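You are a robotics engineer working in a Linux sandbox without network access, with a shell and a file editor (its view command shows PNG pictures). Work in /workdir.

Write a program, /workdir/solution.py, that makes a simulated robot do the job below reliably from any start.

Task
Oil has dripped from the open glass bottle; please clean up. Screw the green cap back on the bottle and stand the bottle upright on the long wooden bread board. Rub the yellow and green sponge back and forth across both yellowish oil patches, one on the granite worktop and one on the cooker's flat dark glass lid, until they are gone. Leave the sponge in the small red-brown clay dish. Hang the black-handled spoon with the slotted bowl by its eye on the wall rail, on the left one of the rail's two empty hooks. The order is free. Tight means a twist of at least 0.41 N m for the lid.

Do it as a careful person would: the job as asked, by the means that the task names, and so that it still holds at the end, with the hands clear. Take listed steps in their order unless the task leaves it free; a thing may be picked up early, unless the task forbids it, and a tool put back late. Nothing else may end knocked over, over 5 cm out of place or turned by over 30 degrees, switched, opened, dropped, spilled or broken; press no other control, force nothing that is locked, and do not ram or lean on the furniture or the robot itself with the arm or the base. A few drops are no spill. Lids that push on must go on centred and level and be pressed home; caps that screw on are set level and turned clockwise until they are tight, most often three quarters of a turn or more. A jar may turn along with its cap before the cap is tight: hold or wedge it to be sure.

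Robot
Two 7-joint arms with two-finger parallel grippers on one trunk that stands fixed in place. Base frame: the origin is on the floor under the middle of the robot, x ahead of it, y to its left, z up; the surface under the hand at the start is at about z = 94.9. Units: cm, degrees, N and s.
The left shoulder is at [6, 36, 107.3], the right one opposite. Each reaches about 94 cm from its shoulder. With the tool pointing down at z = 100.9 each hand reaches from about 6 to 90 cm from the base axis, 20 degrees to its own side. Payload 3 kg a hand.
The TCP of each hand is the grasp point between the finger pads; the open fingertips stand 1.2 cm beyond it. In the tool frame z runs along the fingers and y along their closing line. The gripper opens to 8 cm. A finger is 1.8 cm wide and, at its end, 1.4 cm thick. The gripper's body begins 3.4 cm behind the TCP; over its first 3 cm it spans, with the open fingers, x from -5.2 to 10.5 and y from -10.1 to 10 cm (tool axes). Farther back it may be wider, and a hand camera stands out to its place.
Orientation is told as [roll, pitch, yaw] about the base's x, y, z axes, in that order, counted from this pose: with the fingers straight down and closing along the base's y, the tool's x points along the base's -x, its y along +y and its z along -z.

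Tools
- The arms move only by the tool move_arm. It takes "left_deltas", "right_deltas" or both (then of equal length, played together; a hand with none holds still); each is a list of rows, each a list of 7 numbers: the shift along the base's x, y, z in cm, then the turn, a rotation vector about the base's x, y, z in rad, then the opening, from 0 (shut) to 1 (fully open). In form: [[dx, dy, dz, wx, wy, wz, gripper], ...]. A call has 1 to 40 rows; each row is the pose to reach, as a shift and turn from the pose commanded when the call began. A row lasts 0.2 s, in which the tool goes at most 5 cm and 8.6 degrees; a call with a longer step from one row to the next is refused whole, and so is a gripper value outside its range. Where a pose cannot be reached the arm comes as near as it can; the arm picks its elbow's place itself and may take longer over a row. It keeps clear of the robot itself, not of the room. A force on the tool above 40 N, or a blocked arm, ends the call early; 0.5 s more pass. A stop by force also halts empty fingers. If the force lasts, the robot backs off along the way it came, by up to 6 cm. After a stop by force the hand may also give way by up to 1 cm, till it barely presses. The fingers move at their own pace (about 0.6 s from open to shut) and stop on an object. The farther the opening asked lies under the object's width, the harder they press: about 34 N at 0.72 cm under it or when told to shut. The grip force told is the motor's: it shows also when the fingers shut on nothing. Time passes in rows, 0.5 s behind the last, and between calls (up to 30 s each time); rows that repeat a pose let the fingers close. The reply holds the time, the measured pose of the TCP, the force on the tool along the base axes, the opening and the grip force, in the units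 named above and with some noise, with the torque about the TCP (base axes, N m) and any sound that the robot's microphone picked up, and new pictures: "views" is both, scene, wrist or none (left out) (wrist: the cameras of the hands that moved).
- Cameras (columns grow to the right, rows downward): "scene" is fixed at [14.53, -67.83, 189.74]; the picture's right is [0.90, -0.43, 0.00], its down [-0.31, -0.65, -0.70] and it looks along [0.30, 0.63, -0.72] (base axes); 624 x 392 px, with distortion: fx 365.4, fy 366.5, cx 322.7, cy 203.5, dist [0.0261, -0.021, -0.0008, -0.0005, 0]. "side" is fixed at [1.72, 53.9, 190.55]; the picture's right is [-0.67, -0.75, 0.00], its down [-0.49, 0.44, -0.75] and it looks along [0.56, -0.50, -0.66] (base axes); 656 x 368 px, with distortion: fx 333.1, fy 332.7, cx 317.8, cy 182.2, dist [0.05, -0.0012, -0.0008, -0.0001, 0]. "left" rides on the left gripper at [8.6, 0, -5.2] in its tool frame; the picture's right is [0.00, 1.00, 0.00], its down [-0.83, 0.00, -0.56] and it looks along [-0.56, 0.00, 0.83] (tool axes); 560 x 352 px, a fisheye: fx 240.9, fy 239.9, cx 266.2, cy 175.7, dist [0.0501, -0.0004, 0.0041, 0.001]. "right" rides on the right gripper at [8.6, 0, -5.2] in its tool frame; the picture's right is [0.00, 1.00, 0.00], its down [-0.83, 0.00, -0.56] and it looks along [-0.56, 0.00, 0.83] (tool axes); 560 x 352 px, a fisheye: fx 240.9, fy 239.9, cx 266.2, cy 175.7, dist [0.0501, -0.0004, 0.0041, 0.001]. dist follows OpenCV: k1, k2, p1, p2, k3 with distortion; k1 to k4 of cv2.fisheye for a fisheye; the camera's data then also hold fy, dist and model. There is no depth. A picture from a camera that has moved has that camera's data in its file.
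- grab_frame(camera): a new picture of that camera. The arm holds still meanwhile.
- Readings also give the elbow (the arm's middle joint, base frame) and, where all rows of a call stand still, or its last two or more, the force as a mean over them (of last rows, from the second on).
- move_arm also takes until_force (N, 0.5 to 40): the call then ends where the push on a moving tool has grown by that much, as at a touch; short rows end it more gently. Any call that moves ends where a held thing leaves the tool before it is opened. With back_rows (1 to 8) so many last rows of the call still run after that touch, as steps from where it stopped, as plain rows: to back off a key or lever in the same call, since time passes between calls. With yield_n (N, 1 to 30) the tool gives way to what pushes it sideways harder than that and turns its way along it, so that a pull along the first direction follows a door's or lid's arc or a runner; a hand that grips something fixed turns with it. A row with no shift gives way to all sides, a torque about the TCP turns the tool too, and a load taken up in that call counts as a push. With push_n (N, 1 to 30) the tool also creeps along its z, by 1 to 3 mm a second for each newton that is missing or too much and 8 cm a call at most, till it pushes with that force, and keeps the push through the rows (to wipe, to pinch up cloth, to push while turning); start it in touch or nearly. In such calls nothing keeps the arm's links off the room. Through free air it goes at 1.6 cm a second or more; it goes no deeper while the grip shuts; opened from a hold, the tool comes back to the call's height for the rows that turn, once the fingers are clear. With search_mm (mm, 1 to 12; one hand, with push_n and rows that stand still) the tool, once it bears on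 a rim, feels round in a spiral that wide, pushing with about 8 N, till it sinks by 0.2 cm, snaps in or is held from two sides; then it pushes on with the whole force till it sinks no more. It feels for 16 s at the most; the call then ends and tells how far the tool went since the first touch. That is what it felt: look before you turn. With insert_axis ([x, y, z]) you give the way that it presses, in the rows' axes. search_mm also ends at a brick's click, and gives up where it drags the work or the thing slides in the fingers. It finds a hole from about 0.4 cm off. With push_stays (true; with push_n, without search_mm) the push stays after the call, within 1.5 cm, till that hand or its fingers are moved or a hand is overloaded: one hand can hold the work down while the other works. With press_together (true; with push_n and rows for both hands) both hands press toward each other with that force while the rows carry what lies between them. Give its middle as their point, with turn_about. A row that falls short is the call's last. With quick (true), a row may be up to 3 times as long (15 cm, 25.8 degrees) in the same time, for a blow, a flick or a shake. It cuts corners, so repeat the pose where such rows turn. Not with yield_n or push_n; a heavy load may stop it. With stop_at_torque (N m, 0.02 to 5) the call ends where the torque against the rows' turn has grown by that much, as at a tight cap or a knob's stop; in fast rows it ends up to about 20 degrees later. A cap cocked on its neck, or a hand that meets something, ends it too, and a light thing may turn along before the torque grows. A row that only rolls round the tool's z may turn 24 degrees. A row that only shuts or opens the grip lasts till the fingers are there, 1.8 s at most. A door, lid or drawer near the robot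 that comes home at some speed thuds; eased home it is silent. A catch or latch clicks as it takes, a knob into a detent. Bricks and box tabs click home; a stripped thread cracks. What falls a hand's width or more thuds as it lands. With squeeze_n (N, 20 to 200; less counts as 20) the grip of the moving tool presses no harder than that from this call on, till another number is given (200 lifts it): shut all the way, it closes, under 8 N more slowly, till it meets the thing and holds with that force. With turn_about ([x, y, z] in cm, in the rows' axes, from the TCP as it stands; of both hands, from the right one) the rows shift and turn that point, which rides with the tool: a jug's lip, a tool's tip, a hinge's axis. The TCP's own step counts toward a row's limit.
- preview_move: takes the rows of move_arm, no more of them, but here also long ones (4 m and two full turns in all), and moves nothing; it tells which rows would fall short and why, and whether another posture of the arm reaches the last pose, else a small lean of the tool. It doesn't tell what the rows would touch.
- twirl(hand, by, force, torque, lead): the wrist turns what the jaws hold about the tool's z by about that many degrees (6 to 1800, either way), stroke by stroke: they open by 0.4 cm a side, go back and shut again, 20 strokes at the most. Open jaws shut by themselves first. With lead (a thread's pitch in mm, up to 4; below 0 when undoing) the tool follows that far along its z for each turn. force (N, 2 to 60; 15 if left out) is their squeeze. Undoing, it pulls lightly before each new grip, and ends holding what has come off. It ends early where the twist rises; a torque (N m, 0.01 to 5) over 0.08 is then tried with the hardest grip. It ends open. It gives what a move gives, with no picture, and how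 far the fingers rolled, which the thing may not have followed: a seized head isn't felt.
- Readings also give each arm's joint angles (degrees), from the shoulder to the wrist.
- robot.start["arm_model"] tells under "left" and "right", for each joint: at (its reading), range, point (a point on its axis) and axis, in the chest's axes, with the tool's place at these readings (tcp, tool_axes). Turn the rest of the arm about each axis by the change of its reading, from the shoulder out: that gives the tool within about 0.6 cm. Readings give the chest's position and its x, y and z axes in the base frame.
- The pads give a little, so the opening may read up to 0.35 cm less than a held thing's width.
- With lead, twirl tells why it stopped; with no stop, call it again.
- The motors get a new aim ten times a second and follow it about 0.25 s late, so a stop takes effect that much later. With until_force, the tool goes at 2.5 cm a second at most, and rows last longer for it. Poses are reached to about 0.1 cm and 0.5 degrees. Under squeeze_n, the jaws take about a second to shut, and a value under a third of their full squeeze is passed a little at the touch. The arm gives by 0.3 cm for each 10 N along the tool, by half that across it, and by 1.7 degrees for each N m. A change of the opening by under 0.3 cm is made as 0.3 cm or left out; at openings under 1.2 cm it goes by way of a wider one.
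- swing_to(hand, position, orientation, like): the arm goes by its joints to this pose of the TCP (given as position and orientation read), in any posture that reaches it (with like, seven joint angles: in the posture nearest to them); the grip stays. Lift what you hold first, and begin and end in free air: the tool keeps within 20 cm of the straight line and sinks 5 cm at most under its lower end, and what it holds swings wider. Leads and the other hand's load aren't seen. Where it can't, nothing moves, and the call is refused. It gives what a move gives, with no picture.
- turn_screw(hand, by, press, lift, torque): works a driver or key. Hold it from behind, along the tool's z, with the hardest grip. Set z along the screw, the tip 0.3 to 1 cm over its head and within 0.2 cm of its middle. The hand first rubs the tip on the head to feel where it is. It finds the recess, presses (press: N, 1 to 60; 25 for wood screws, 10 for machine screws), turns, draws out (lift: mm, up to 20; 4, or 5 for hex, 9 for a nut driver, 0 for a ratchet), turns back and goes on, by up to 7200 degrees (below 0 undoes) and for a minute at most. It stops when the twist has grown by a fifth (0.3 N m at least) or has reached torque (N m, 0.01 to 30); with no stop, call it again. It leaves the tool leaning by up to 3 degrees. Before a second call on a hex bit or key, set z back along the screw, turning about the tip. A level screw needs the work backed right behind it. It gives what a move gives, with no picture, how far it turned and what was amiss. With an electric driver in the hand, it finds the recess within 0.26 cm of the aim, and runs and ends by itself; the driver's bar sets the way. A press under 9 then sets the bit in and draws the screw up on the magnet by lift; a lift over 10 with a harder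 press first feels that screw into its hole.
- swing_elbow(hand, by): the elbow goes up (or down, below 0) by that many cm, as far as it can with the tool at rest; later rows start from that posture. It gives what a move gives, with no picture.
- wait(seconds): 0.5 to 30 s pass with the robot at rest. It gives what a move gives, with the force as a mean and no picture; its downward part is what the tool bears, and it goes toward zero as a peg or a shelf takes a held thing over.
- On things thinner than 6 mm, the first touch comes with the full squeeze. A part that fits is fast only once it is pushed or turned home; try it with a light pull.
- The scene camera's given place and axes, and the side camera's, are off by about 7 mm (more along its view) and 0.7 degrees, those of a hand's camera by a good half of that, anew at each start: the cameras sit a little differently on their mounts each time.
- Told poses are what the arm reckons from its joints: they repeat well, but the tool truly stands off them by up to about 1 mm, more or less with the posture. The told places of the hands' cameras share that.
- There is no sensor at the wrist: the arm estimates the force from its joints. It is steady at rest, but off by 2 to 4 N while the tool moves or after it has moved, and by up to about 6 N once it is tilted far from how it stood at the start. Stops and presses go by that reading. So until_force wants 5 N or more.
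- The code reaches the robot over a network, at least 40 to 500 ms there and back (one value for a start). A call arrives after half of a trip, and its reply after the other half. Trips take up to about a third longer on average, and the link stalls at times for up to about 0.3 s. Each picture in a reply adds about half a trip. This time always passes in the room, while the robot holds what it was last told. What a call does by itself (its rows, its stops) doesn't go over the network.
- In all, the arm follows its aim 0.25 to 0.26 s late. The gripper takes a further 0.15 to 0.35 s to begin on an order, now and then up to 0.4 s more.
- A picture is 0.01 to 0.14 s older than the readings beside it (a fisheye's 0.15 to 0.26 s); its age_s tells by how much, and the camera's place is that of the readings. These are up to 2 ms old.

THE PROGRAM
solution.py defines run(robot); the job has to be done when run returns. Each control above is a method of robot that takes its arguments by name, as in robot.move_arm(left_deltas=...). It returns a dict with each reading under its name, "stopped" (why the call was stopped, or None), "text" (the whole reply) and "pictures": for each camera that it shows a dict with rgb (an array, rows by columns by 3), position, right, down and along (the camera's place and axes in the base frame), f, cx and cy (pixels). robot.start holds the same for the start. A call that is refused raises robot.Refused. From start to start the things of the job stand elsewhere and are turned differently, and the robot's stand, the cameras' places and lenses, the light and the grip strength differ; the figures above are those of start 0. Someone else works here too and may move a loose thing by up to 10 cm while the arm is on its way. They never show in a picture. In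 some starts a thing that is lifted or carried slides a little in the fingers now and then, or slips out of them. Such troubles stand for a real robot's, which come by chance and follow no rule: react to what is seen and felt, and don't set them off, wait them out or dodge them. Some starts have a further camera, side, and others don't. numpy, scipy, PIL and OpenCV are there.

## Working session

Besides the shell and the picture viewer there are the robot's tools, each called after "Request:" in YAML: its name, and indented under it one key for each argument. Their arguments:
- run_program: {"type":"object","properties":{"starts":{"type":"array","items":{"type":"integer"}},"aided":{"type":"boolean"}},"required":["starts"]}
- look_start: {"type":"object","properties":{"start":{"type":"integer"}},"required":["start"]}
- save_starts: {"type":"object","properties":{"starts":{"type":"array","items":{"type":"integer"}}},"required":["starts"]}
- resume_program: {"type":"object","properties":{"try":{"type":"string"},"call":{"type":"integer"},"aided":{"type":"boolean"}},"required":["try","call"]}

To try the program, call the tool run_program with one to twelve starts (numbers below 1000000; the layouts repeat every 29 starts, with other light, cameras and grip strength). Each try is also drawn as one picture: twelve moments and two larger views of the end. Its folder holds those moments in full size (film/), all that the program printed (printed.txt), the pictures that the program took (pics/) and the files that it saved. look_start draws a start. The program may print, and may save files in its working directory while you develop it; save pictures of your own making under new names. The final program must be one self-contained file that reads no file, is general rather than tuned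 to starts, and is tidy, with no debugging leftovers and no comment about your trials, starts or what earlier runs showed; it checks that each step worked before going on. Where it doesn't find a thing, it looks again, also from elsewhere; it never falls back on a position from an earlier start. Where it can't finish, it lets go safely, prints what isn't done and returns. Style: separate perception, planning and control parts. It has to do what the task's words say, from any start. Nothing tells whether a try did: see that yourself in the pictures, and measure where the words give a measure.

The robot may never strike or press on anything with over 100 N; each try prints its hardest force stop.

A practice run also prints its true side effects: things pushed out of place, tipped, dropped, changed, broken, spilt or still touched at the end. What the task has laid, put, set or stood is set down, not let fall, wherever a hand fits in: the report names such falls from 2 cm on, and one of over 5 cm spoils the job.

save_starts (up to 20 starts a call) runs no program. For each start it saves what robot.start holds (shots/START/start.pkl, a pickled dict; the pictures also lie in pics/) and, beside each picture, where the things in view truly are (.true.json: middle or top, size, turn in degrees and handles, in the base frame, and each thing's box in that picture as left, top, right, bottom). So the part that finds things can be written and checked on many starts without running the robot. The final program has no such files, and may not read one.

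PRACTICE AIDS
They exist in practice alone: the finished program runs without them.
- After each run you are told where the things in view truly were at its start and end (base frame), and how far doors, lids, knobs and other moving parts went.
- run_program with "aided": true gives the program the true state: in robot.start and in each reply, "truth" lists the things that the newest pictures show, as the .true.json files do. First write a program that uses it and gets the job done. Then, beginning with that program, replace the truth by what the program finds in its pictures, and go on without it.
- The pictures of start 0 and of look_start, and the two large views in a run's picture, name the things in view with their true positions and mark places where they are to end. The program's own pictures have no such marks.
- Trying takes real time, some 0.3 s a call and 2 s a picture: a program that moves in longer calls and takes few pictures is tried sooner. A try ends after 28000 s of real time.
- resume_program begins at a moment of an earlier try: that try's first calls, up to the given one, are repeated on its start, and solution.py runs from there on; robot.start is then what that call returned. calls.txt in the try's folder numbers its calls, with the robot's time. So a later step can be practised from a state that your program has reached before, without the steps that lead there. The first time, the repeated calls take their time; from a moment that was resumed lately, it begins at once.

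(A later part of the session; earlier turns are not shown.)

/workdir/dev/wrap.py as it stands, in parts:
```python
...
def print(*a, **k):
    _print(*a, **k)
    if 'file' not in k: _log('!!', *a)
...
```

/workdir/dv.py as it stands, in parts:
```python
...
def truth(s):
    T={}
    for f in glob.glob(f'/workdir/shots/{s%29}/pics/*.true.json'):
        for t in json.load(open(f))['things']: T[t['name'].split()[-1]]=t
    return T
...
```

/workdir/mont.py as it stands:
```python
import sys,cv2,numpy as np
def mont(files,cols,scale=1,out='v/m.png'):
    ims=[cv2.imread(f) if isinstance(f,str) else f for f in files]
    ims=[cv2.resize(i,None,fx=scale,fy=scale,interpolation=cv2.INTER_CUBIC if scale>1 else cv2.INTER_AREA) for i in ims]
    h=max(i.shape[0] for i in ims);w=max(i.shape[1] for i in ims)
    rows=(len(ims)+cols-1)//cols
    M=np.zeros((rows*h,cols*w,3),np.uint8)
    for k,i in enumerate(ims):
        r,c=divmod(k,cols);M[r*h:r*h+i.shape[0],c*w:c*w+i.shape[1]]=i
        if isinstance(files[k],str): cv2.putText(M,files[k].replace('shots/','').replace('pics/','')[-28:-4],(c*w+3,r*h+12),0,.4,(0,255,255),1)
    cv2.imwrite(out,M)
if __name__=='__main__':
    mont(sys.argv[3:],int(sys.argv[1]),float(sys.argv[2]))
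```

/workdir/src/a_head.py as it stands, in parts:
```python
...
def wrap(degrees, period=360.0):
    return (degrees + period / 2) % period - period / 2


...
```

View /workdir/v/m.png

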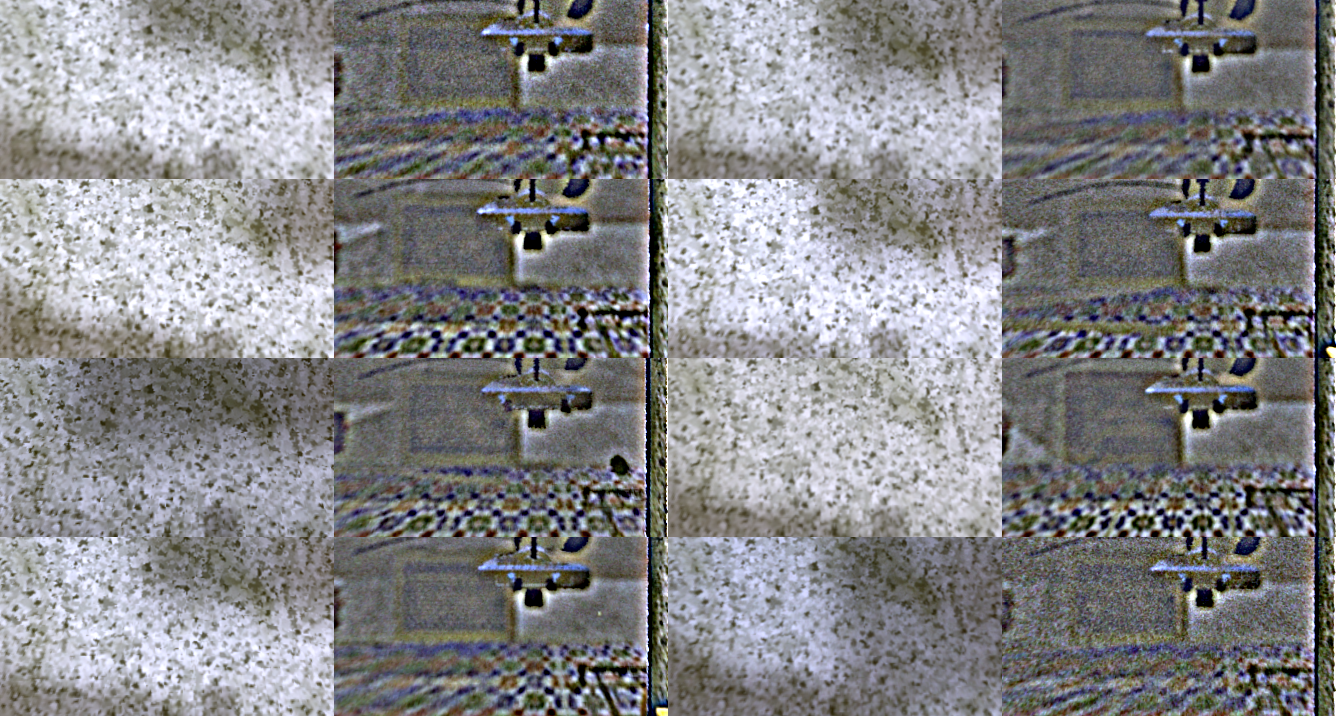

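```bash
cd /workdir && nproc && sed -n 1,40p dev/kin0.py | grep -n "def ik" -A22 | head -40; python3 - <<'EOF'
from dv import *
A=[]
for n in range(29):
    T=truth(n);o=np.array(T['6']['top'])-[84.8,-13,137.1]
    A.append(np.r_[o[:2],*[np.array(T[k]['centre'][:2])-o[:2] for k in('bottle','sponge','dish','board')],wrap(T['board']['yaw']+90,180)])
A=np.array(A);print(A.min(0),A.max(0),sep='\n');print(A[:,2:4].round().astype(int).tolist());print(A[:,4:6].round().astype(int).tolist());print(np.unique(A[:,8:].round().astype(int),axis=0).tolist())
EOF
```

```text
2
17:    def ik(s,q,p,R,it=30,margin=3):
18-        q=np.array(q,float)
19-        for _ in range(it):
20-            J,pc,Rc=s.jac(q);e=np.r_[(p-pc)/30,Rot.from_matrix(R@Rc.T).as_rotvec()]
21-            if np.linalg.norm(e)<1e-3:return q,True
22-            d=J.T@np.linalg.solve(J@J.T+1e-3*np.eye(6),e);d*=min(1,.3/np.abs(d).max())
23-            q=np.clip(q+np.degrees(d),s.lim[:,0]+margin,s.lim[:,1]-margin)
24-        return q,False
25-class Cam:
26-    def __init__(s,d):
27-        s.rgb=d['rgb'];s.p=np.array(d['position'],float);s.R=Rot.from_matrix(np.column_stack([d['right'],d['down'],d['along']])).as_matrix()
28-        s.f=np.array([d['f'],d.get('fy',d['f'])]);s.c=np.array([d['cx'],d['cy']]);s.k=np.array(d['dist']);s.fish=d['model']=='fisheye'
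29-    def proj(s,X):
30-        v=(np.asarray(X,float)-s.p)@s.R;r=np.hypot(v[...,0],v[...,1])+1e-9
31-        if s.fish:
32-            t=np.arctan2(r,v[...,2]);t2=t*t;k=s.k;d=t*(1+t2*(k[0]+t2*(k[1]+t2*(k[2]+t2*k[3]))))
33-            return v[...,:2]*(d/r)[...,None]*s.f+s.c
34-        x=v[...,:2]/v[...,2:];r2=(x**2).sum(-1,keepdims=True);return x*(1+s.k[0]*r2+s.k[1]*r2*r2)*s.f+s.c
35-    def local(s,uv):
36-        x=(np.asarray(uv,float)-s.c)/s.f
37-        if not s.fish:
38-            y=x.copy()
39-            for _ in range(8):
[ -5.    0.   32.  -23.7  30.8 -27.4  35.3  23.9  65.8 -11.1  -4. ]
[  5.   10.   53.1  11.9  53.  -21.5  60.5  43.5  71.4  -8.5   1. ]
[[36, 10], [45, -24], [46, 5], [41, 2], [39, 8], [47, 8], [46, 3], [53, 1], [40, 6], [44, -22], [42, 3], [35, 0], [34, 10], [39, 7], [49, 5], [39, 9], [38, 5], [51, 8], [53, 0], [36, 6], [34, 6], [53, 5], [48, 1], [52, -2], [38, 9], [36, -22], [32, 8], [40, 12], [52, 0]]
[[41, -22], [32, -24], [44, -24], [34, -27], [43, -26], [42, -23], [46, -23], [43, -25], [41, -25], [53, -27], [38, -27], [46, -25], [49, -26], [42, -24], [40, -22], [43, -26], [31, -22], [44, -23], [34, -25], [41, -22], [34, -25], [38, -25], [42, -23], [44, -25], [31, -26], [53, -25], [51, -24], [40, -23], [40, -26]]
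[[66, -11, 1], [66, -10, 0], [68, -11, -3], [68, -10, -2], [69, -11, -4], [70, -8, 1], [71, -10, 1]]
```

```bash
cd /workdir && ls && wc -l src/*.py && cat build.sh && cat src/a_head.py src/b_view.py
```

```text
__pycache__
build.sh
dev
dv.py
ed.py
fake.py
lg.sh
mont.py
mounts.pkl
pics
runs
shots
solution.py
src
start0
summ.py
t1.py
t10.py
t11.py
t12.py
t13.py
t14.py
t15.py
t16.py
t17.py
t18.py
t19.py
t2.py
t20.py
t21.py
t22.py
t23.py
t24.py
t3.py
t4.py
t5.py
t6.py
t7.py
t8.py
t9.py
v
  185 src/a_head.py
  127 src/b_view.py
  339 src/c_find.py
   53 src/d_rail.py
   44 src/e_held.py
  309 src/f_plan.py
  104 src/g_rig.py
  429 src/h_job.py
 1590 total
#!/bin/bash
cd /workdir; cat src/*.py > solution.py; [ "$1" = final ] || cat dev/wrap.py >> solution.py; python3 -m py_compile solution.py && wc -l solution.py
"""Clean up the oil: cap the bottle on the board, wipe both patches, stow the sponge, hang the spoon.

Lengths are in cm, angles in degrees, forces in N; places are in the robot's base frame.
"""
import itertools
from contextlib import contextmanager, suppress
from dataclasses import dataclass

import cv2
import numpy as np
from scipy import ndimage, optimize, signal
from scipy.spatial.transform import Rotation

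HANDS = ("left", "right")
SIDE = {"left": 1, "right": -1}
OTHER = {"left": "right", "right": "left"}
EX, EY, EZ = np.eye(3)
DOWN = np.diag([-1.0, 1.0, -1.0])
FULL_OPENING = 8.0
FINGERTIP = 1.2
DECK_FRONT = 29.0  # nearer than this, the cameras see the robot's own deck

# The sizes of the things of the job.
WORKTOP = 94.9
BOTTLE_HEIGHT, BOTTLE_RADIUS, COLLAR_HEIGHT = 24.8, 3.3, 23.0
CAP_HEIGHT, CAP_RADIUS = 1.6, 1.65
BOARD_SIZE = (46.0, 20.0, 1.6)
SPONGE_SIZE, SCOURER = (9.0, 6.0, 3.2), 0.7
DISH_RADIUS, DISH_HEIGHT = 6.2, 3.9
HANDLE_SIZE = (12.0, 1.6, 0.5)
HANDLE_LEVEL = WORKTOP + 0.8
EYE_RADIUS, EYE_WIRE, BOWL_RADIUS = 1.01, 0.46, 3.5
HANDLE_TO_EYE, HANDLE_TO_BOWL = 7.55, 21.0  # from the handle's middle
RAIL_RADIUS, WALL_DISTANCE = 0.6, 85.0
HOOK_TIP, HOOK_CROOK = np.array([-1.95, 0.0, -4.45]), np.array([-0.15, 0.0, -5.45])  # from the front of the rail
BOARD_TOP, DISH_FLOOR = WORKTOP + BOARD_SIZE[2], WORKTOP + 0.7


class Trouble(Exception):
    """A step did not go as planned."""


# ======================================================================================
# Geometry
# ======================================================================================

def unit(v):
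    v = np.asarray(v, float)
    return v / np.linalg.norm(v, axis=-1, keepdims=True)


def distance(a, b):
    return np.linalg.norm(np.asarray(a, float) - b, axis=-1)


def at_height(xy, z):
    xy = np.asarray(xy, float)[..., :2]
    return np.concatenate([xy, np.full(xy.shape[:-1] + (1,), z)], axis=-1)


def heading(degrees):
    return np.array([np.cos(np.radians(degrees)), np.sin(np.radians(degrees)), 0.0])


def bearing(v):
    return np.degrees(np.arctan2(v[1], v[0]))


def wrap(degrees, period=360.0):
    return (degrees + period / 2) % period - period / 2


def turn(axis, degrees):
    return cv2.Rodrigues(np.asarray(axis, float) * np.radians(degrees))[0]


def rotation_between(start, end):
    return Rotation.from_matrix(end @ start.T).as_rotvec()


def pointing_down(yaw=0.0, pitch=0.0):
    """Tool axes with the fingers down; a positive pitch tips them towards the camera's side."""
    return turn(EZ, yaw) @ turn(EY, pitch) @ DOWN


def pointing_level(yaw):
    """Tool axes with the fingers level and the camera on top."""
    ahead = heading(yaw)
    return np.column_stack([EZ, np.cross(ahead, EZ), ahead])


def circle(radius, count=48):
    angles = np.arange(count) * 2 * np.pi / count
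    return radius * np.column_stack([np.cos(angles), np.sin(angles), np.zeros(count)])


def cylinder(foot, radius, height, axes=np.eye(3)):
    rim = circle(radius, 32)
    return np.vstack([rim, rim + height * EZ]) @ axes.T + foot


def box(centre, size, axes):
    return np.array(list(itertools.product((-0.5, 0.5), repeat=3))) * size @ axes.T + centre


@dataclass
class Thing:
    """Where something lies: its middle and the direction of its length."""
    centre: np.ndarray
    yaw: float = 0.0


@dataclass
class Pose:
    """Where a tool is: its TCP, and its x, y and z axes as columns."""
    position: np.ndarray
    axes: np.ndarray

    def shifted(self, by):
        return Pose(self.position + by, self.axes)

    def raised(self, by):
        return self.shifted(by * EZ)

    def at_height(self, z):
        return Pose(at_height(self.position, z), self.axes)

    def drawn_back(self, by):
        return self.shifted(-by * self.axes[:, 2])

    def place(self, local):
        return self.position + np.asarray(local, float) @ self.axes.T

    def towards(self, other, share):
        rotation = Rotation.from_rotvec(share * rotation_between(self.axes, other.axes)).as_matrix()
        return Pose(self.position + share * (other.position - self.position), rotation @ self.axes)


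class Sheet:
    """A raster of points on a plane: rows run along `first`, columns along `second`."""

    def __init__(self, origin, first, second, first_span, second_span, step):
        self.origin, self.first, self.second = (np.asarray(v, float) for v in (origin, first, second))
        self.low = np.array([first_span[0], second_span[0]], float)
        self.step = step
        self.shape = tuple(int(round((b - a) / step)) + 1 for a, b in (first_span, second_span))
        self.points = self.place(np.moveaxis(np.indices(self.shape), 0, -1))

    @classmethod
    def level(cls, z, x_span, y_span, step):
        return cls([0, 0, z], EX, EY, x_span, y_span, step)

    @classmethod
    def around(cls, xy, z, reach, step):
        return cls(at_height(xy, z), EX, EY, (-reach, reach), (-reach, reach), step)

    def place(self, index):
        along = self.low + np.asarray(index, float) * self.step
        return self.origin + along[..., :1] * self.first + along[..., 1:] * self.second

    def blur(self, image, width):
        return cv2.GaussianBlur(np.asarray(image, np.float32), (0, 0), width / self.step)

    def annulus(self, inner, outer):
        span = np.arange(-int(outer / self.step) - 1, int(outer / self.step) + 2)
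        radius = np.hypot(*np.meshgrid(span, span))
        cover = np.minimum(outer / self.step - radius, radius - inner / self.step if inner else 1.0)
        return np.clip(cover + 0.5, 0, 1).astype(np.float32)

    def ring_mean(self, image, inner, outer):
        kernel = self.annulus(inner, outer)
        return cv2.filter2D(np.asarray(image, np.float32), -1, kernel / kernel.sum(), borderType=cv2.BORDER_CONSTANT)

    def bridge(self, image, radius):
        """The image with dark gaps filled that are too narrow for a disc of this radius."""
        kernel = (self.annulus(0, radius) > 0.5).astype(np.uint8)
        return cv2.morphologyEx(np.asarray(image, np.float32), cv2.MORPH_CLOSE, kernel)

    def blobs(self, mask, thinnest):
        """The points of each connected part of a mask, without slivers, the largest part first."""
        kernel = (self.annulus(0, thinnest / 2) > 0.5).astype(np.uint8)
        labels, count = ndimage.label(cv2.morphologyEx(mask.astype(np.uint8), cv2.MORPH_OPEN, kernel))
        return sorted((self.points[labels == n + 1] for n in range(count)), key=len, reverse=True)


# ======================================================================================
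# Perception: the hand cameras
# ======================================================================================

class View:
    """One fisheye picture of a hand camera."""

    def __init__(self, hand, picture, mount=np.zeros(6), balance=np.ones(3)):
        self.hand = hand
        self.rgb = np.asarray(picture["rgb"] * balance, np.float32)
        self.focal = np.array([picture["f"], picture.get("fy", picture["f"])])
        self.middle = np.array([picture["cx"], picture["cy"]])
        self.distortion = np.append(np.asarray(picture["dist"], float)[3::-1], 1.0)
        self.told_position = np.asarray(picture["position"], float)
        axes = np.column_stack([picture["right"], picture["down"], picture["along"]])
        self.told_axes = Rotation.from_matrix(axes).as_matrix()
        self.set_mount(mount)

    def set_mount(self, mount):
        """Correct the told pose by a shift and a turn (degrees) in the camera's own axes."""
        self.position = self.told_position + self.told_axes @ mount[:3]
        self.axes = self.told_axes @ turn(mount[3:], 1.0)

    def pixel(self, points):
        local = (np.asarray(points, float) - self.position) @ self.axes
        off_axis = np.hypot(local[..., 0], local[..., 1]) + 1e-9
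        angle = np.arctan2(off_axis, local[..., 2])
        bent = angle * np.polyval(self.distortion, angle ** 2)
        return local[..., :2] * (bent / off_axis)[..., None] * self.focal + self.middle

    def local_ray(self, pixels):
        flat = (np.asarray(pixels, float) - self.middle) / self.focal
        bent = np.linalg.norm(flat, axis=-1, keepdims=True) + 1e-9
        angle = bent
        for _ in range(10):
            angle = bent / np.polyval(self.distortion, angle ** 2)
        return np.concatenate([flat * np.sin(angle) / bent, np.cos(angle)], axis=-1)

    def ray(self, pixels):
        return self.local_ray(pixels) @ self.axes.T

    def on_level(self, rays, z):
        return self.position + rays * ((z - self.position[2]) / rays[..., 2:])

    def sample(self, points, image=None):
        """The picture's values where a two-dimensional array of points shows in it."""
        where = self.pixel(points).astype(np.float32)
        image = self.rgb if image is None else np.asarray(image, np.float32)
        return cv2.remap(image, where[..., 0], where[..., 1], cv2.INTER_LINEAR)

    def frames(self, points):
        """Whether points fall inside the picture."""
        where = self.pixel(points)
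        inside = ((where > 1) & (where < np.array(self.rgb.shape[1::-1]) - 2)).all(axis=-1)
        return inside & (np.linalg.norm((where - self.middle) / self.focal, axis=-1) < 1.13)

    def sees(self, points):
        """Whether points fall in the part of the picture that open fingers leave free."""
        across, down = np.moveaxis((self.pixel(points) - self.middle) / self.focal, -1, 0)
        return self.frames(points) & ((down < 0.22) | ((np.abs(across) < 0.3) & (down < 0.55)))


def peak(score):
    """The highest point of a score map, to a fraction of a cell, and its height."""
    top = np.unravel_index(np.argmax(score), score.shape)
    place = np.array(top, float)
    for axis, index in enumerate(top):
        line = score[top[:axis] + (slice(None),) + top[axis + 1:]]
        if 0 < index < len(line) - 1:
            before, here, after = line[index - 1:index + 2]
            place[axis] += 0.5 * (after - before) / max(2 * here - before - after, 1e-9)
    return place, float(score[top])


def match_speckles(views, search):
    """For each pair of views, the camera rays under which both see the same bits of granite."""
    sheet = Sheet.level(WORKTOP, (20, 84), (-36, 52), 0.125)
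    half, reach = 16, int(search / sheet.step)
    grain, usable = [], []
    for view in views:
        grey = np.log(view.sample(sheet.points).mean(axis=-1) + 20)
        grain.append(sheet.blur(grey, 0.12) - sheet.blur(grey, 0.6))
        steep = unit(view.position - sheet.points)[..., 2] > 0.6
        usable.append(ndimage.minimum_filter(view.sees(sheet.points) & steep, 2 * half))
    edge = half + reach
    cells = list(itertools.product(*(range(edge, size - edge, 2 * half) for size in sheet.shape)))
    matches = []
    for a, b in itertools.combinations(range(len(views)), 2):
        found = []
        for i, j in cells:
            if usable[a][i, j] and usable[b][i, j]:
                score = cv2.matchTemplate(grain[b][i - edge:i + edge, j - edge:j + edge],
                                          grain[a][i - half:i + half, j - half:j + half], cv2.TM_CCOEFF_NORMED)
                place, height = peak(score)
                if height > 0.7 and (score > 0.7 * height).sum() < 25 and np.abs(place - reach).max() < reach - 1:
                    found.append([(i, j), place - reach + (i, j)])
        if len(found) >= 5:
            points = sheet.place(found)
            matches.append([(views[k], unit(points[:, n] - views[k].position) @ views[k].axes)
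                            for n, k in enumerate((a, b))])
    return matches


def calibrate_mounts(views):
    """How each hand's camera truly sits: the mounts with which all views agree on the granite."""
    def misfit(values):
        for view in views:
            view.set_mount(values.reshape(2, 6)[HANDS.index(view.hand)])
        gaps = [(a.on_level(rays_a @ a.axes.T, WORKTOP) - b.on_level(rays_b @ b.axes.T, WORKTOP))[:, :2].ravel()
                for (a, rays_a), (b, rays_b) in matches]
        return np.concatenate(gaps + [0.1 * values])

    values = np.zeros(12)
    for search in (3.0, 1.0):
        matches = match_speckles(views, search)
        values = optimize.least_squares(misfit, values, loss="soft_l1", f_scale=0.05).x
        misfit(values)
    return dict(zip(HANDS, values.reshape(2, 6)))


def calibrate_balance(views):
    """The gains of red, green and blue with which the granite looks grey in these views."""
    points = Sheet.level(WORKTOP, (32, 58), (-20, 30), 0.5).points
    colours = np.vstack([view.sample(points)[view.sees(points)] for view in views]) + 1
    return np.median(colours[:, 1:2] / colours, axis=0)
```

```bash
cd /workdir && cat src/c_find.py
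```

```text
# ======================================================================================
# Perception: colours and outlines
# ======================================================================================

def greenness(rgb):
    return np.log((rgb[..., 1] + 8) / (rgb[..., 0] + 8))


def yellowness(rgb):
    return np.log((rgb[..., 1] + 8) / (rgb[..., 2] + 8))


def above(values, threshold, softness):
    return np.clip((values - threshold) / softness, -1, 1)


def cap_colour(rgb, least_green=0.13):
    """Like the other colour tests: 1 where the colour is the thing's, -1 where it is not."""
    green = greenness(rgb)
    return np.minimum.reduce([above(green, least_green, 0.06), -above(green, 0.58, 0.06),
                              above(yellowness(rgb), 0.45, 0.15)])


def scourer_colour(rgb):
    return above(greenness(rgb), 0.45, 0.1)


def dish_colour(rgb):
    """The sponge may lie in the dish, so its green counts neither for nor against."""
    return np.maximum(-above(greenness(rgb), -0.45, 0.1), np.minimum(scourer_colour(rgb), 0))


def board_colour(rgb):
    green = greenness(rgb)
    return np.minimum.reduce([above(green, -0.48, 0.05), -above(green, -0.11, 0.05),
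                              above(yellowness(rgb), 0.4, 0.1), above(rgb[..., 1], 45, 8)])


def darkness(image, inside, outside):
    """Like a colour test, for a dark thing whose level and whose surroundings' level are known."""
    contrast = max(outside - inside, 10.0)
    return -above(image, inside + 0.4 * contrast, 0.2 * contrast)


def mosaic(views, sheet):
    """What a plane looks like, by the median of the views, and where any of them sees it."""
    colours = np.array([view.sample(sheet.points) for view in views])
    seen = np.array([view.sees(sheet.points) for view in views])
    colours[~seen] = np.inf
    colours.sort(axis=0)
    count = seen.sum(axis=0)[None, ..., None]
    middle = sum(np.take_along_axis(colours, index, 0)[0] for index in (np.maximum(count - 1, 0) // 2, count // 2)) / 2
    return np.where(count[0] > 0, middle, 110).astype(np.float32), seen.any(axis=0)


def work_area(z, step=0.25):
    return Sheet.level(z, (18, 92), (-75, 68), step)


def rectangle(points):
    """The smallest rectangle round level points: the thing, its length and its width."""
    centre, (a, b), angle = cv2.minAreaRect(np.ascontiguousarray(points[:, :2], np.float32))
    return Thing(at_height(centre, points[0, 2]), wrap(angle if a >= b else angle + 90, 180)), max(a, b), min(a, b)


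def outline(view, corners):
    """The outline in a view, in pixels, of the convex body that has these corners."""
    rays = unit(corners - view.position)
    axis = unit(rays.mean(axis=0))
    across = unit(np.cross(axis, view.axes[:, 1]))
    flat = rays @ np.column_stack([across, np.cross(axis, across)]) / (rays @ axis)[:, None]
    hull = rays[cv2.convexHull(flat.astype(np.float32), returnPoints=False).ravel()]
    shares = np.linspace(0, 1, 320 // len(corners), endpoint=False)[:, None]
    between = hull[:, None] * (1 - shares) + np.roll(hull, -1, axis=0)[:, None] * shares
    return view.pixel(view.position + between.reshape(-1, 3))


def fit_outline(view, evidence, body, guess, steps):
    """The values for which body(values) covers the most evidence, and the mean evidence that it covers."""
    row_sums = np.cumsum(np.pad(evidence.astype(float), 1), axis=1)

    def cover(values):
        edge = outline(view, body(values))
        following = np.roll(edge, -1, axis=0)
        column, row = ((edge + following) / 2).T
        rise = following[:, 1] - edge[:, 1]
        area = column @ rise
        total = ndimage.map_coordinates(row_sums, [row + 1, column + 0.5], order=1, mode="nearest") @ rise
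        return total * np.sign(area), abs(area)

    values = np.asarray(guess, float)
    for scale in (1.0, -0.3):
        simplex = np.vstack([values, values + scale * np.diag(steps)])
        options = {"initial_simplex": simplex, "xatol": 0.01, "fatol": 0.5, "maxfev": 250}
        values = optimize.minimize(lambda v: -cover(v)[0], values, method="Nelder-Mead", options=options).x
    total, area = cover(values)
    return values, total / max(area, 1.0)


def nearest_view(views, corners):
    """The closest view that shows all these points."""
    showing = [view for view in views if view.sees(corners).all()]
    return min(showing, key=lambda view: distance(view.position, corners.mean(axis=0)), default=None)


def fit_thing(view, thing, body, evidence, step=0.4):
    """The thing, shifted and turned to where its body covers the evidence, and the mean evidence there."""
    def moved(values):
        return Thing(thing.centre + at_height(values, 0), thing.yaw + values[2])

    values, quality = fit_outline(view, evidence, lambda v: body(moved(v)), np.zeros(3), (step, step, 3.0))
    return moved(values), quality


def settle(views, rough, body, colour, least=0.4):
    """Make a rough find exact in the closest view; None if its outline isn't there."""
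    view = nearest_view(views, body(rough))
    if view is None:
        return None
    thing, quality = fit_thing(view, rough, body, colour(view))
    return thing if quality > least and distance(thing.centre, rough.centre) < 2.5 else None


# ======================================================================================
# Perception: the things of the job
# ======================================================================================

def collar_score(view, sheet):
    green = np.clip(view.sample(sheet.points, greenness(view.rgb)), 0.0, 0.3) * view.frames(sheet.points)
    beside = np.maximum(sheet.ring_mean(green, 0.4, 1.05), sheet.ring_mean(green, 1.95, 2.5))
    return sheet.ring_mean(green, 1.3, 1.7) - beside


def find_bottle(views, foot_level):
    """The foot of the open bottle, by the green collar under its mouth."""
    z = foot_level + COLLAR_HEIGHT
    sheet = work_area(z, 0.2)
    seen = np.array([view.sees(sheet.points) for view in views])
    scores = np.array([collar_score(view, sheet) for view in views]) * seen
    place, score = peak(scores.sum(axis=0) / np.maximum(seen.sum(axis=0), min(len(views), 3)))
    showing = [view for view in views if view.sees(sheet.place(place))]
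    global DBG; DBG=(score,len(showing))
    if score < 0.04 or not showing:
        return None
    sheet = Sheet.around(sheet.place(place), z, 3.2, 0.05)
    place, _ = peak(sum(collar_score(view, sheet) for view in showing))
    return Thing(at_height(sheet.place(place), foot_level))


def top_corners(bottle):
    return cylinder(bottle.centre + (COLLAR_HEIGHT - 0.2) * EZ, CAP_RADIUS, CAP_HEIGHT + 0.8)


def find_capped_bottle(views, foot_level):
    """The foot of the bottle, by the cap on top of it."""
    sheet = work_area(foot_level + COLLAR_HEIGHT + 1.0)
    for points in sheet.blobs(cap_colour(mosaic(views, sheet)[0]) > 0, 2.2):
        bottle, _, width = rectangle(at_height(points, foot_level))
        bottle = settle(views, bottle, top_corners, lambda view: cap_colour(view.rgb)) if width < 5.0 else None
        if bottle:
            return bottle
    return None


def find_cap(views):
    for level in (WORKTOP, BOARD_TOP):
        sheet = work_area(level + CAP_HEIGHT / 2)
        colours, _ = mosaic(views, sheet)
        for points in sheet.blobs(cap_colour(colours) > 0, 1.5):
            cap, length, _ = rectangle(points)
            around = np.abs(distance(sheet.points, cap.centre) - 2.8) < 0.4
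            on_board = (board_colour(colours[around]) > 0).mean() > 0.55
            if 2.3 < length < 5.5 and on_board == (level == BOARD_TOP):
                cap = settle(views, cap, lambda c: cylinder(at_height(c.centre, level), CAP_RADIUS, CAP_HEIGHT),
                             lambda view: cap_colour(view.rgb))
                if cap:
                    return cap
    return None


def scourer_corners(sponge):
    return box(sponge.centre + (SPONGE_SIZE[2] - SCOURER) / 2 * EZ, (*SPONGE_SIZE[:2], SCOURER), turn(EZ, sponge.yaw))


def perched_sponge(view, sponge):
    """The sponge at its true height, if from nearby it looks too large to be lying on its support."""
    sight = view.position - sponge.centre

    def moved(values):
        return Thing(sponge.centre + at_height(values, 0) + values[2] * sight / sight[2], sponge.yaw + values[3])

    values, _ = fit_outline(view, scourer_colour(view.rgb), lambda v: scourer_corners(moved(v)),
                            np.zeros(4), (0.3, 0.3, 1.0, 2.0))
    global DBG; DBG=values
    return moved(values) if values[2] > 0.85 and np.linalg.norm(sight) < 22 else None


def find_sponge(views, level):
    """The sponge, by the green scourer on top of it."""
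    sheet = work_area(level + SPONGE_SIZE[2] - SCOURER / 2)
    for points in sheet.blobs(scourer_colour(mosaic(views, sheet)[0]) > 0, 2.0):
        sponge, length, width = rectangle(at_height(points, level + SPONGE_SIZE[2] / 2))
        if 7 < length < 14 and 4.5 < width < 9:
            sponge = settle(views, sponge, scourer_corners, lambda view: scourer_colour(view.rgb))
            if sponge:
                return perched_sponge(min(views, key=lambda view: distance(view.position, sponge.centre)), sponge) or sponge
    return None


def dish_corners(dish):
    foot = circle(DISH_RADIUS - 0.9, 32) - (DISH_HEIGHT - 0.3) * EZ
    return dish.centre + np.vstack([circle(DISH_RADIUS, 32), foot])


def find_dish(views):
    sheet = work_area(WORKTOP + DISH_HEIGHT - 0.3)
    colours, _ = mosaic(views, sheet)
    covered = (dish_colour(colours) > -0.5) & (colours.max(axis=-1) > 30)
    for points in sheet.blobs(ndimage.binary_fill_holes(sheet.bridge(covered, 0.6)), 7.0):
        dish, length, width = rectangle(points)
        if width > 8 and length < 18:
            dish = settle(views, dish, dish_corners, lambda view: dish_colour(view.rgb), least=0.15)
            if dish:
                return dish
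    return None


def board_corners(board):
    return box(at_height(board.centre, BOARD_TOP - BOARD_SIZE[2] / 2), BOARD_SIZE, turn(EZ, board.yaw))


def find_board(views):
    sheet = work_area(BOARD_TOP - 0.3)
    wood = ndimage.binary_fill_holes(sheet.blur(board_colour(mosaic(views, sheet)[0]), 0.4) > 0)
    for points in sheet.blobs(wood, 8.0):
        board, length, width = rectangle(points)
        if abs(length - BOARD_SIZE[0]) < 4 and abs(width - BOARD_SIZE[1]) < 3:
            return board
    return None


def find_past_load(view, name, known):
    """The dish or the board, near where it was, in a view that the hand's load partly covers."""
    body, colour = {"dish": (dish_corners, dish_colour), "board": (board_corners, board_colour)}[name]
    evidence = colour(view.rgb)
    covered = slice(int(view.middle[1] + view.focal[1] * (-0.2 if name == "dish" else 0.22)), None)
    evidence[covered] = np.maximum(evidence[covered], 0)
    thing, quality = fit_thing(view, known, body, evidence, step=2.0)
    return thing if quality > 0.15 else None


def handle_corners(spoon):
    return box(spoon.centre, HANDLE_SIZE, turn(EZ, spoon.yaw))


def handle_darkness(view, middle_line, across):
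    """Evidence for the black handle, scaled by its own level and the level beside it."""
    image = view.rgb.max(axis=-1)
    inside = np.median(view.sample(middle_line[None], image))
    outside = np.percentile(view.sample(np.array([middle_line + k * across for k in (-2.2, -1.6, 1.6, 2.2)]), image), 60)
    return darkness(image, inside, outside) if inside < 0.6 * outside else -np.ones_like(image)


def speckle_along(view, start, direction):
    """How much the brightness changes along the strip where the spoon's smooth steel shaft would lie."""
    strip = Sheet(start, direction, np.cross(EZ, direction), (7.0, 15.0), (-0.2, 0.2), 0.1)
    if not view.frames(strip.points).all():
        return None
    level = np.log(view.sample(strip.points).mean(axis=(1, 2)) + 8)
    return np.median(np.abs(level[4:] - level[:-4]))


def find_spoon(views, known=None):
    """The middle of the spoon's handle, and the direction from there to its bowl."""
    sheet = work_area(HANDLE_LEVEL, 0.2)
    colours, _ = mosaic(views, sheet)
    level = sheet.blur(colours.max(axis=-1), 0.15)
    bridged = sheet.bridge(sheet.blur(level, 0.3), 2.0)
    for points in sheet.blobs((level < 0.47 * bridged) & (bridged > 35), 0.8):
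        spoon, length, width = rectangle(points)
        if not (10 < length < 15.5 and width < 3.0 and spoon.centre[0] > DECK_FRONT):
            continue
        along, across = heading(spoon.yaw), heading(spoon.yaw + 90)
        line = spoon.centre + np.linspace(-4, 4, 40)[:, None] * along
        spoon = settle(views, spoon, handle_corners, lambda view: handle_darkness(view, line, across))
        if spoon is None:
            continue
        if known and abs(wrap(spoon.yaw - known.yaw, 180)) < 45:
            return Thing(spoon.centre, known.yaw + wrap(spoon.yaw - known.yaw, 180))
        ends = [[speckle_along(view, spoon.centre, way * along) for way in (1, -1)] for view in views]
        ends = [pair for pair in ends if None not in pair]
        if ends:
            ahead, behind = np.median(ends, axis=0)
            return Thing(spoon.centre, wrap(spoon.yaw + (0 if ahead < behind else 180)))
    return None


def oil_contrast(views, sheet, on_lid):
    """How much like oil a surface looks, where a patch stands out by about 1, and where that surface is."""
    colours, seen = mosaic(views, sheet)
    colours = sheet.blur(colours, 0.2 if on_lid else 0.45)
    if on_lid:
        oily = (colours[..., 1] - 0.3 * colours[..., 0] - 0.45 * colours[..., 2]) / 8
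        surface = (colours[..., 1] < 80) & (greenness(colours) < 0.05)
    else:
        oily = (yellowness(colours) + 3 * np.minimum(greenness(colours), 0)) / 0.2
        surface = (np.abs(greenness(colours)) < 0.1) & (np.abs(oily - 0.5) < 1.5) & (colours[..., 1] > 45)
    return oily, ndimage.minimum_filter(surface & seen, int(1.6 / sheet.step))


def find_patch(views, on_lid):
    """The points of the oil patch on the granite or on the cooker's lid."""
    sheet = work_area(WORKTOP)
    oily, surface = oil_contrast(views, sheet, on_lid)
    labels, _ = ndimage.label(ndimage.minimum_filter(surface, int(4.0 / sheet.step)))
    largest = labels == 1 + np.argmax(np.bincount(labels.ravel(), minlength=2)[1:])
    share = sheet.ring_mean(surface, 6.0, 9.0)
    background = sheet.ring_mean(oily * surface, 6.0, 9.0) / np.maximum(share, 0.01)
    core = cv2.erode(sheet.blur(oily, 0.4), (sheet.annulus(0, 2.0) > 0.5).astype(np.uint8))
    place, strength = peak((core - background) * largest * np.clip(2.5 * share - 0.75, 0, 1))
    global DBG; DBG=((core - background) * largest * np.clip(2.5 * share - 0.75, 0, 1),strength,oily)
    if strength < 0.3:
        return None
    cell, middle = tuple(np.round(place).astype(int)), sheet.place(place)
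    threshold = (sheet.ring_mean(oily, 0, 2.0)[cell] + background[cell]) / 2
    parts = sheet.blobs((oily > threshold) & surface & (distance(sheet.points, middle) < 8), 1.2)
    return min(parts, key=lambda points: distance(points, middle).min(), default=None)


def oil_left(views, patch, on_lid):
    """How strongly the oiliest spot of a patch stands out from the surface beside it."""
    sheet = Sheet.around(patch.mean(axis=0), WORKTOP, 11, 0.25)
    apart = distance(sheet.points[..., None, :], patch[::3]).min(axis=-1)
    oily, surface = oil_contrast(views, sheet, on_lid)
    beside = surface & (apart > 1.0) & (apart < 4.0)
    background = sheet.blur(oily * beside, 2.0) / np.maximum(sheet.blur(beside, 2.0), 0.001)
    return sheet.blur((oily - background) * surface, 0.4)[apart < 0.5].max()
```

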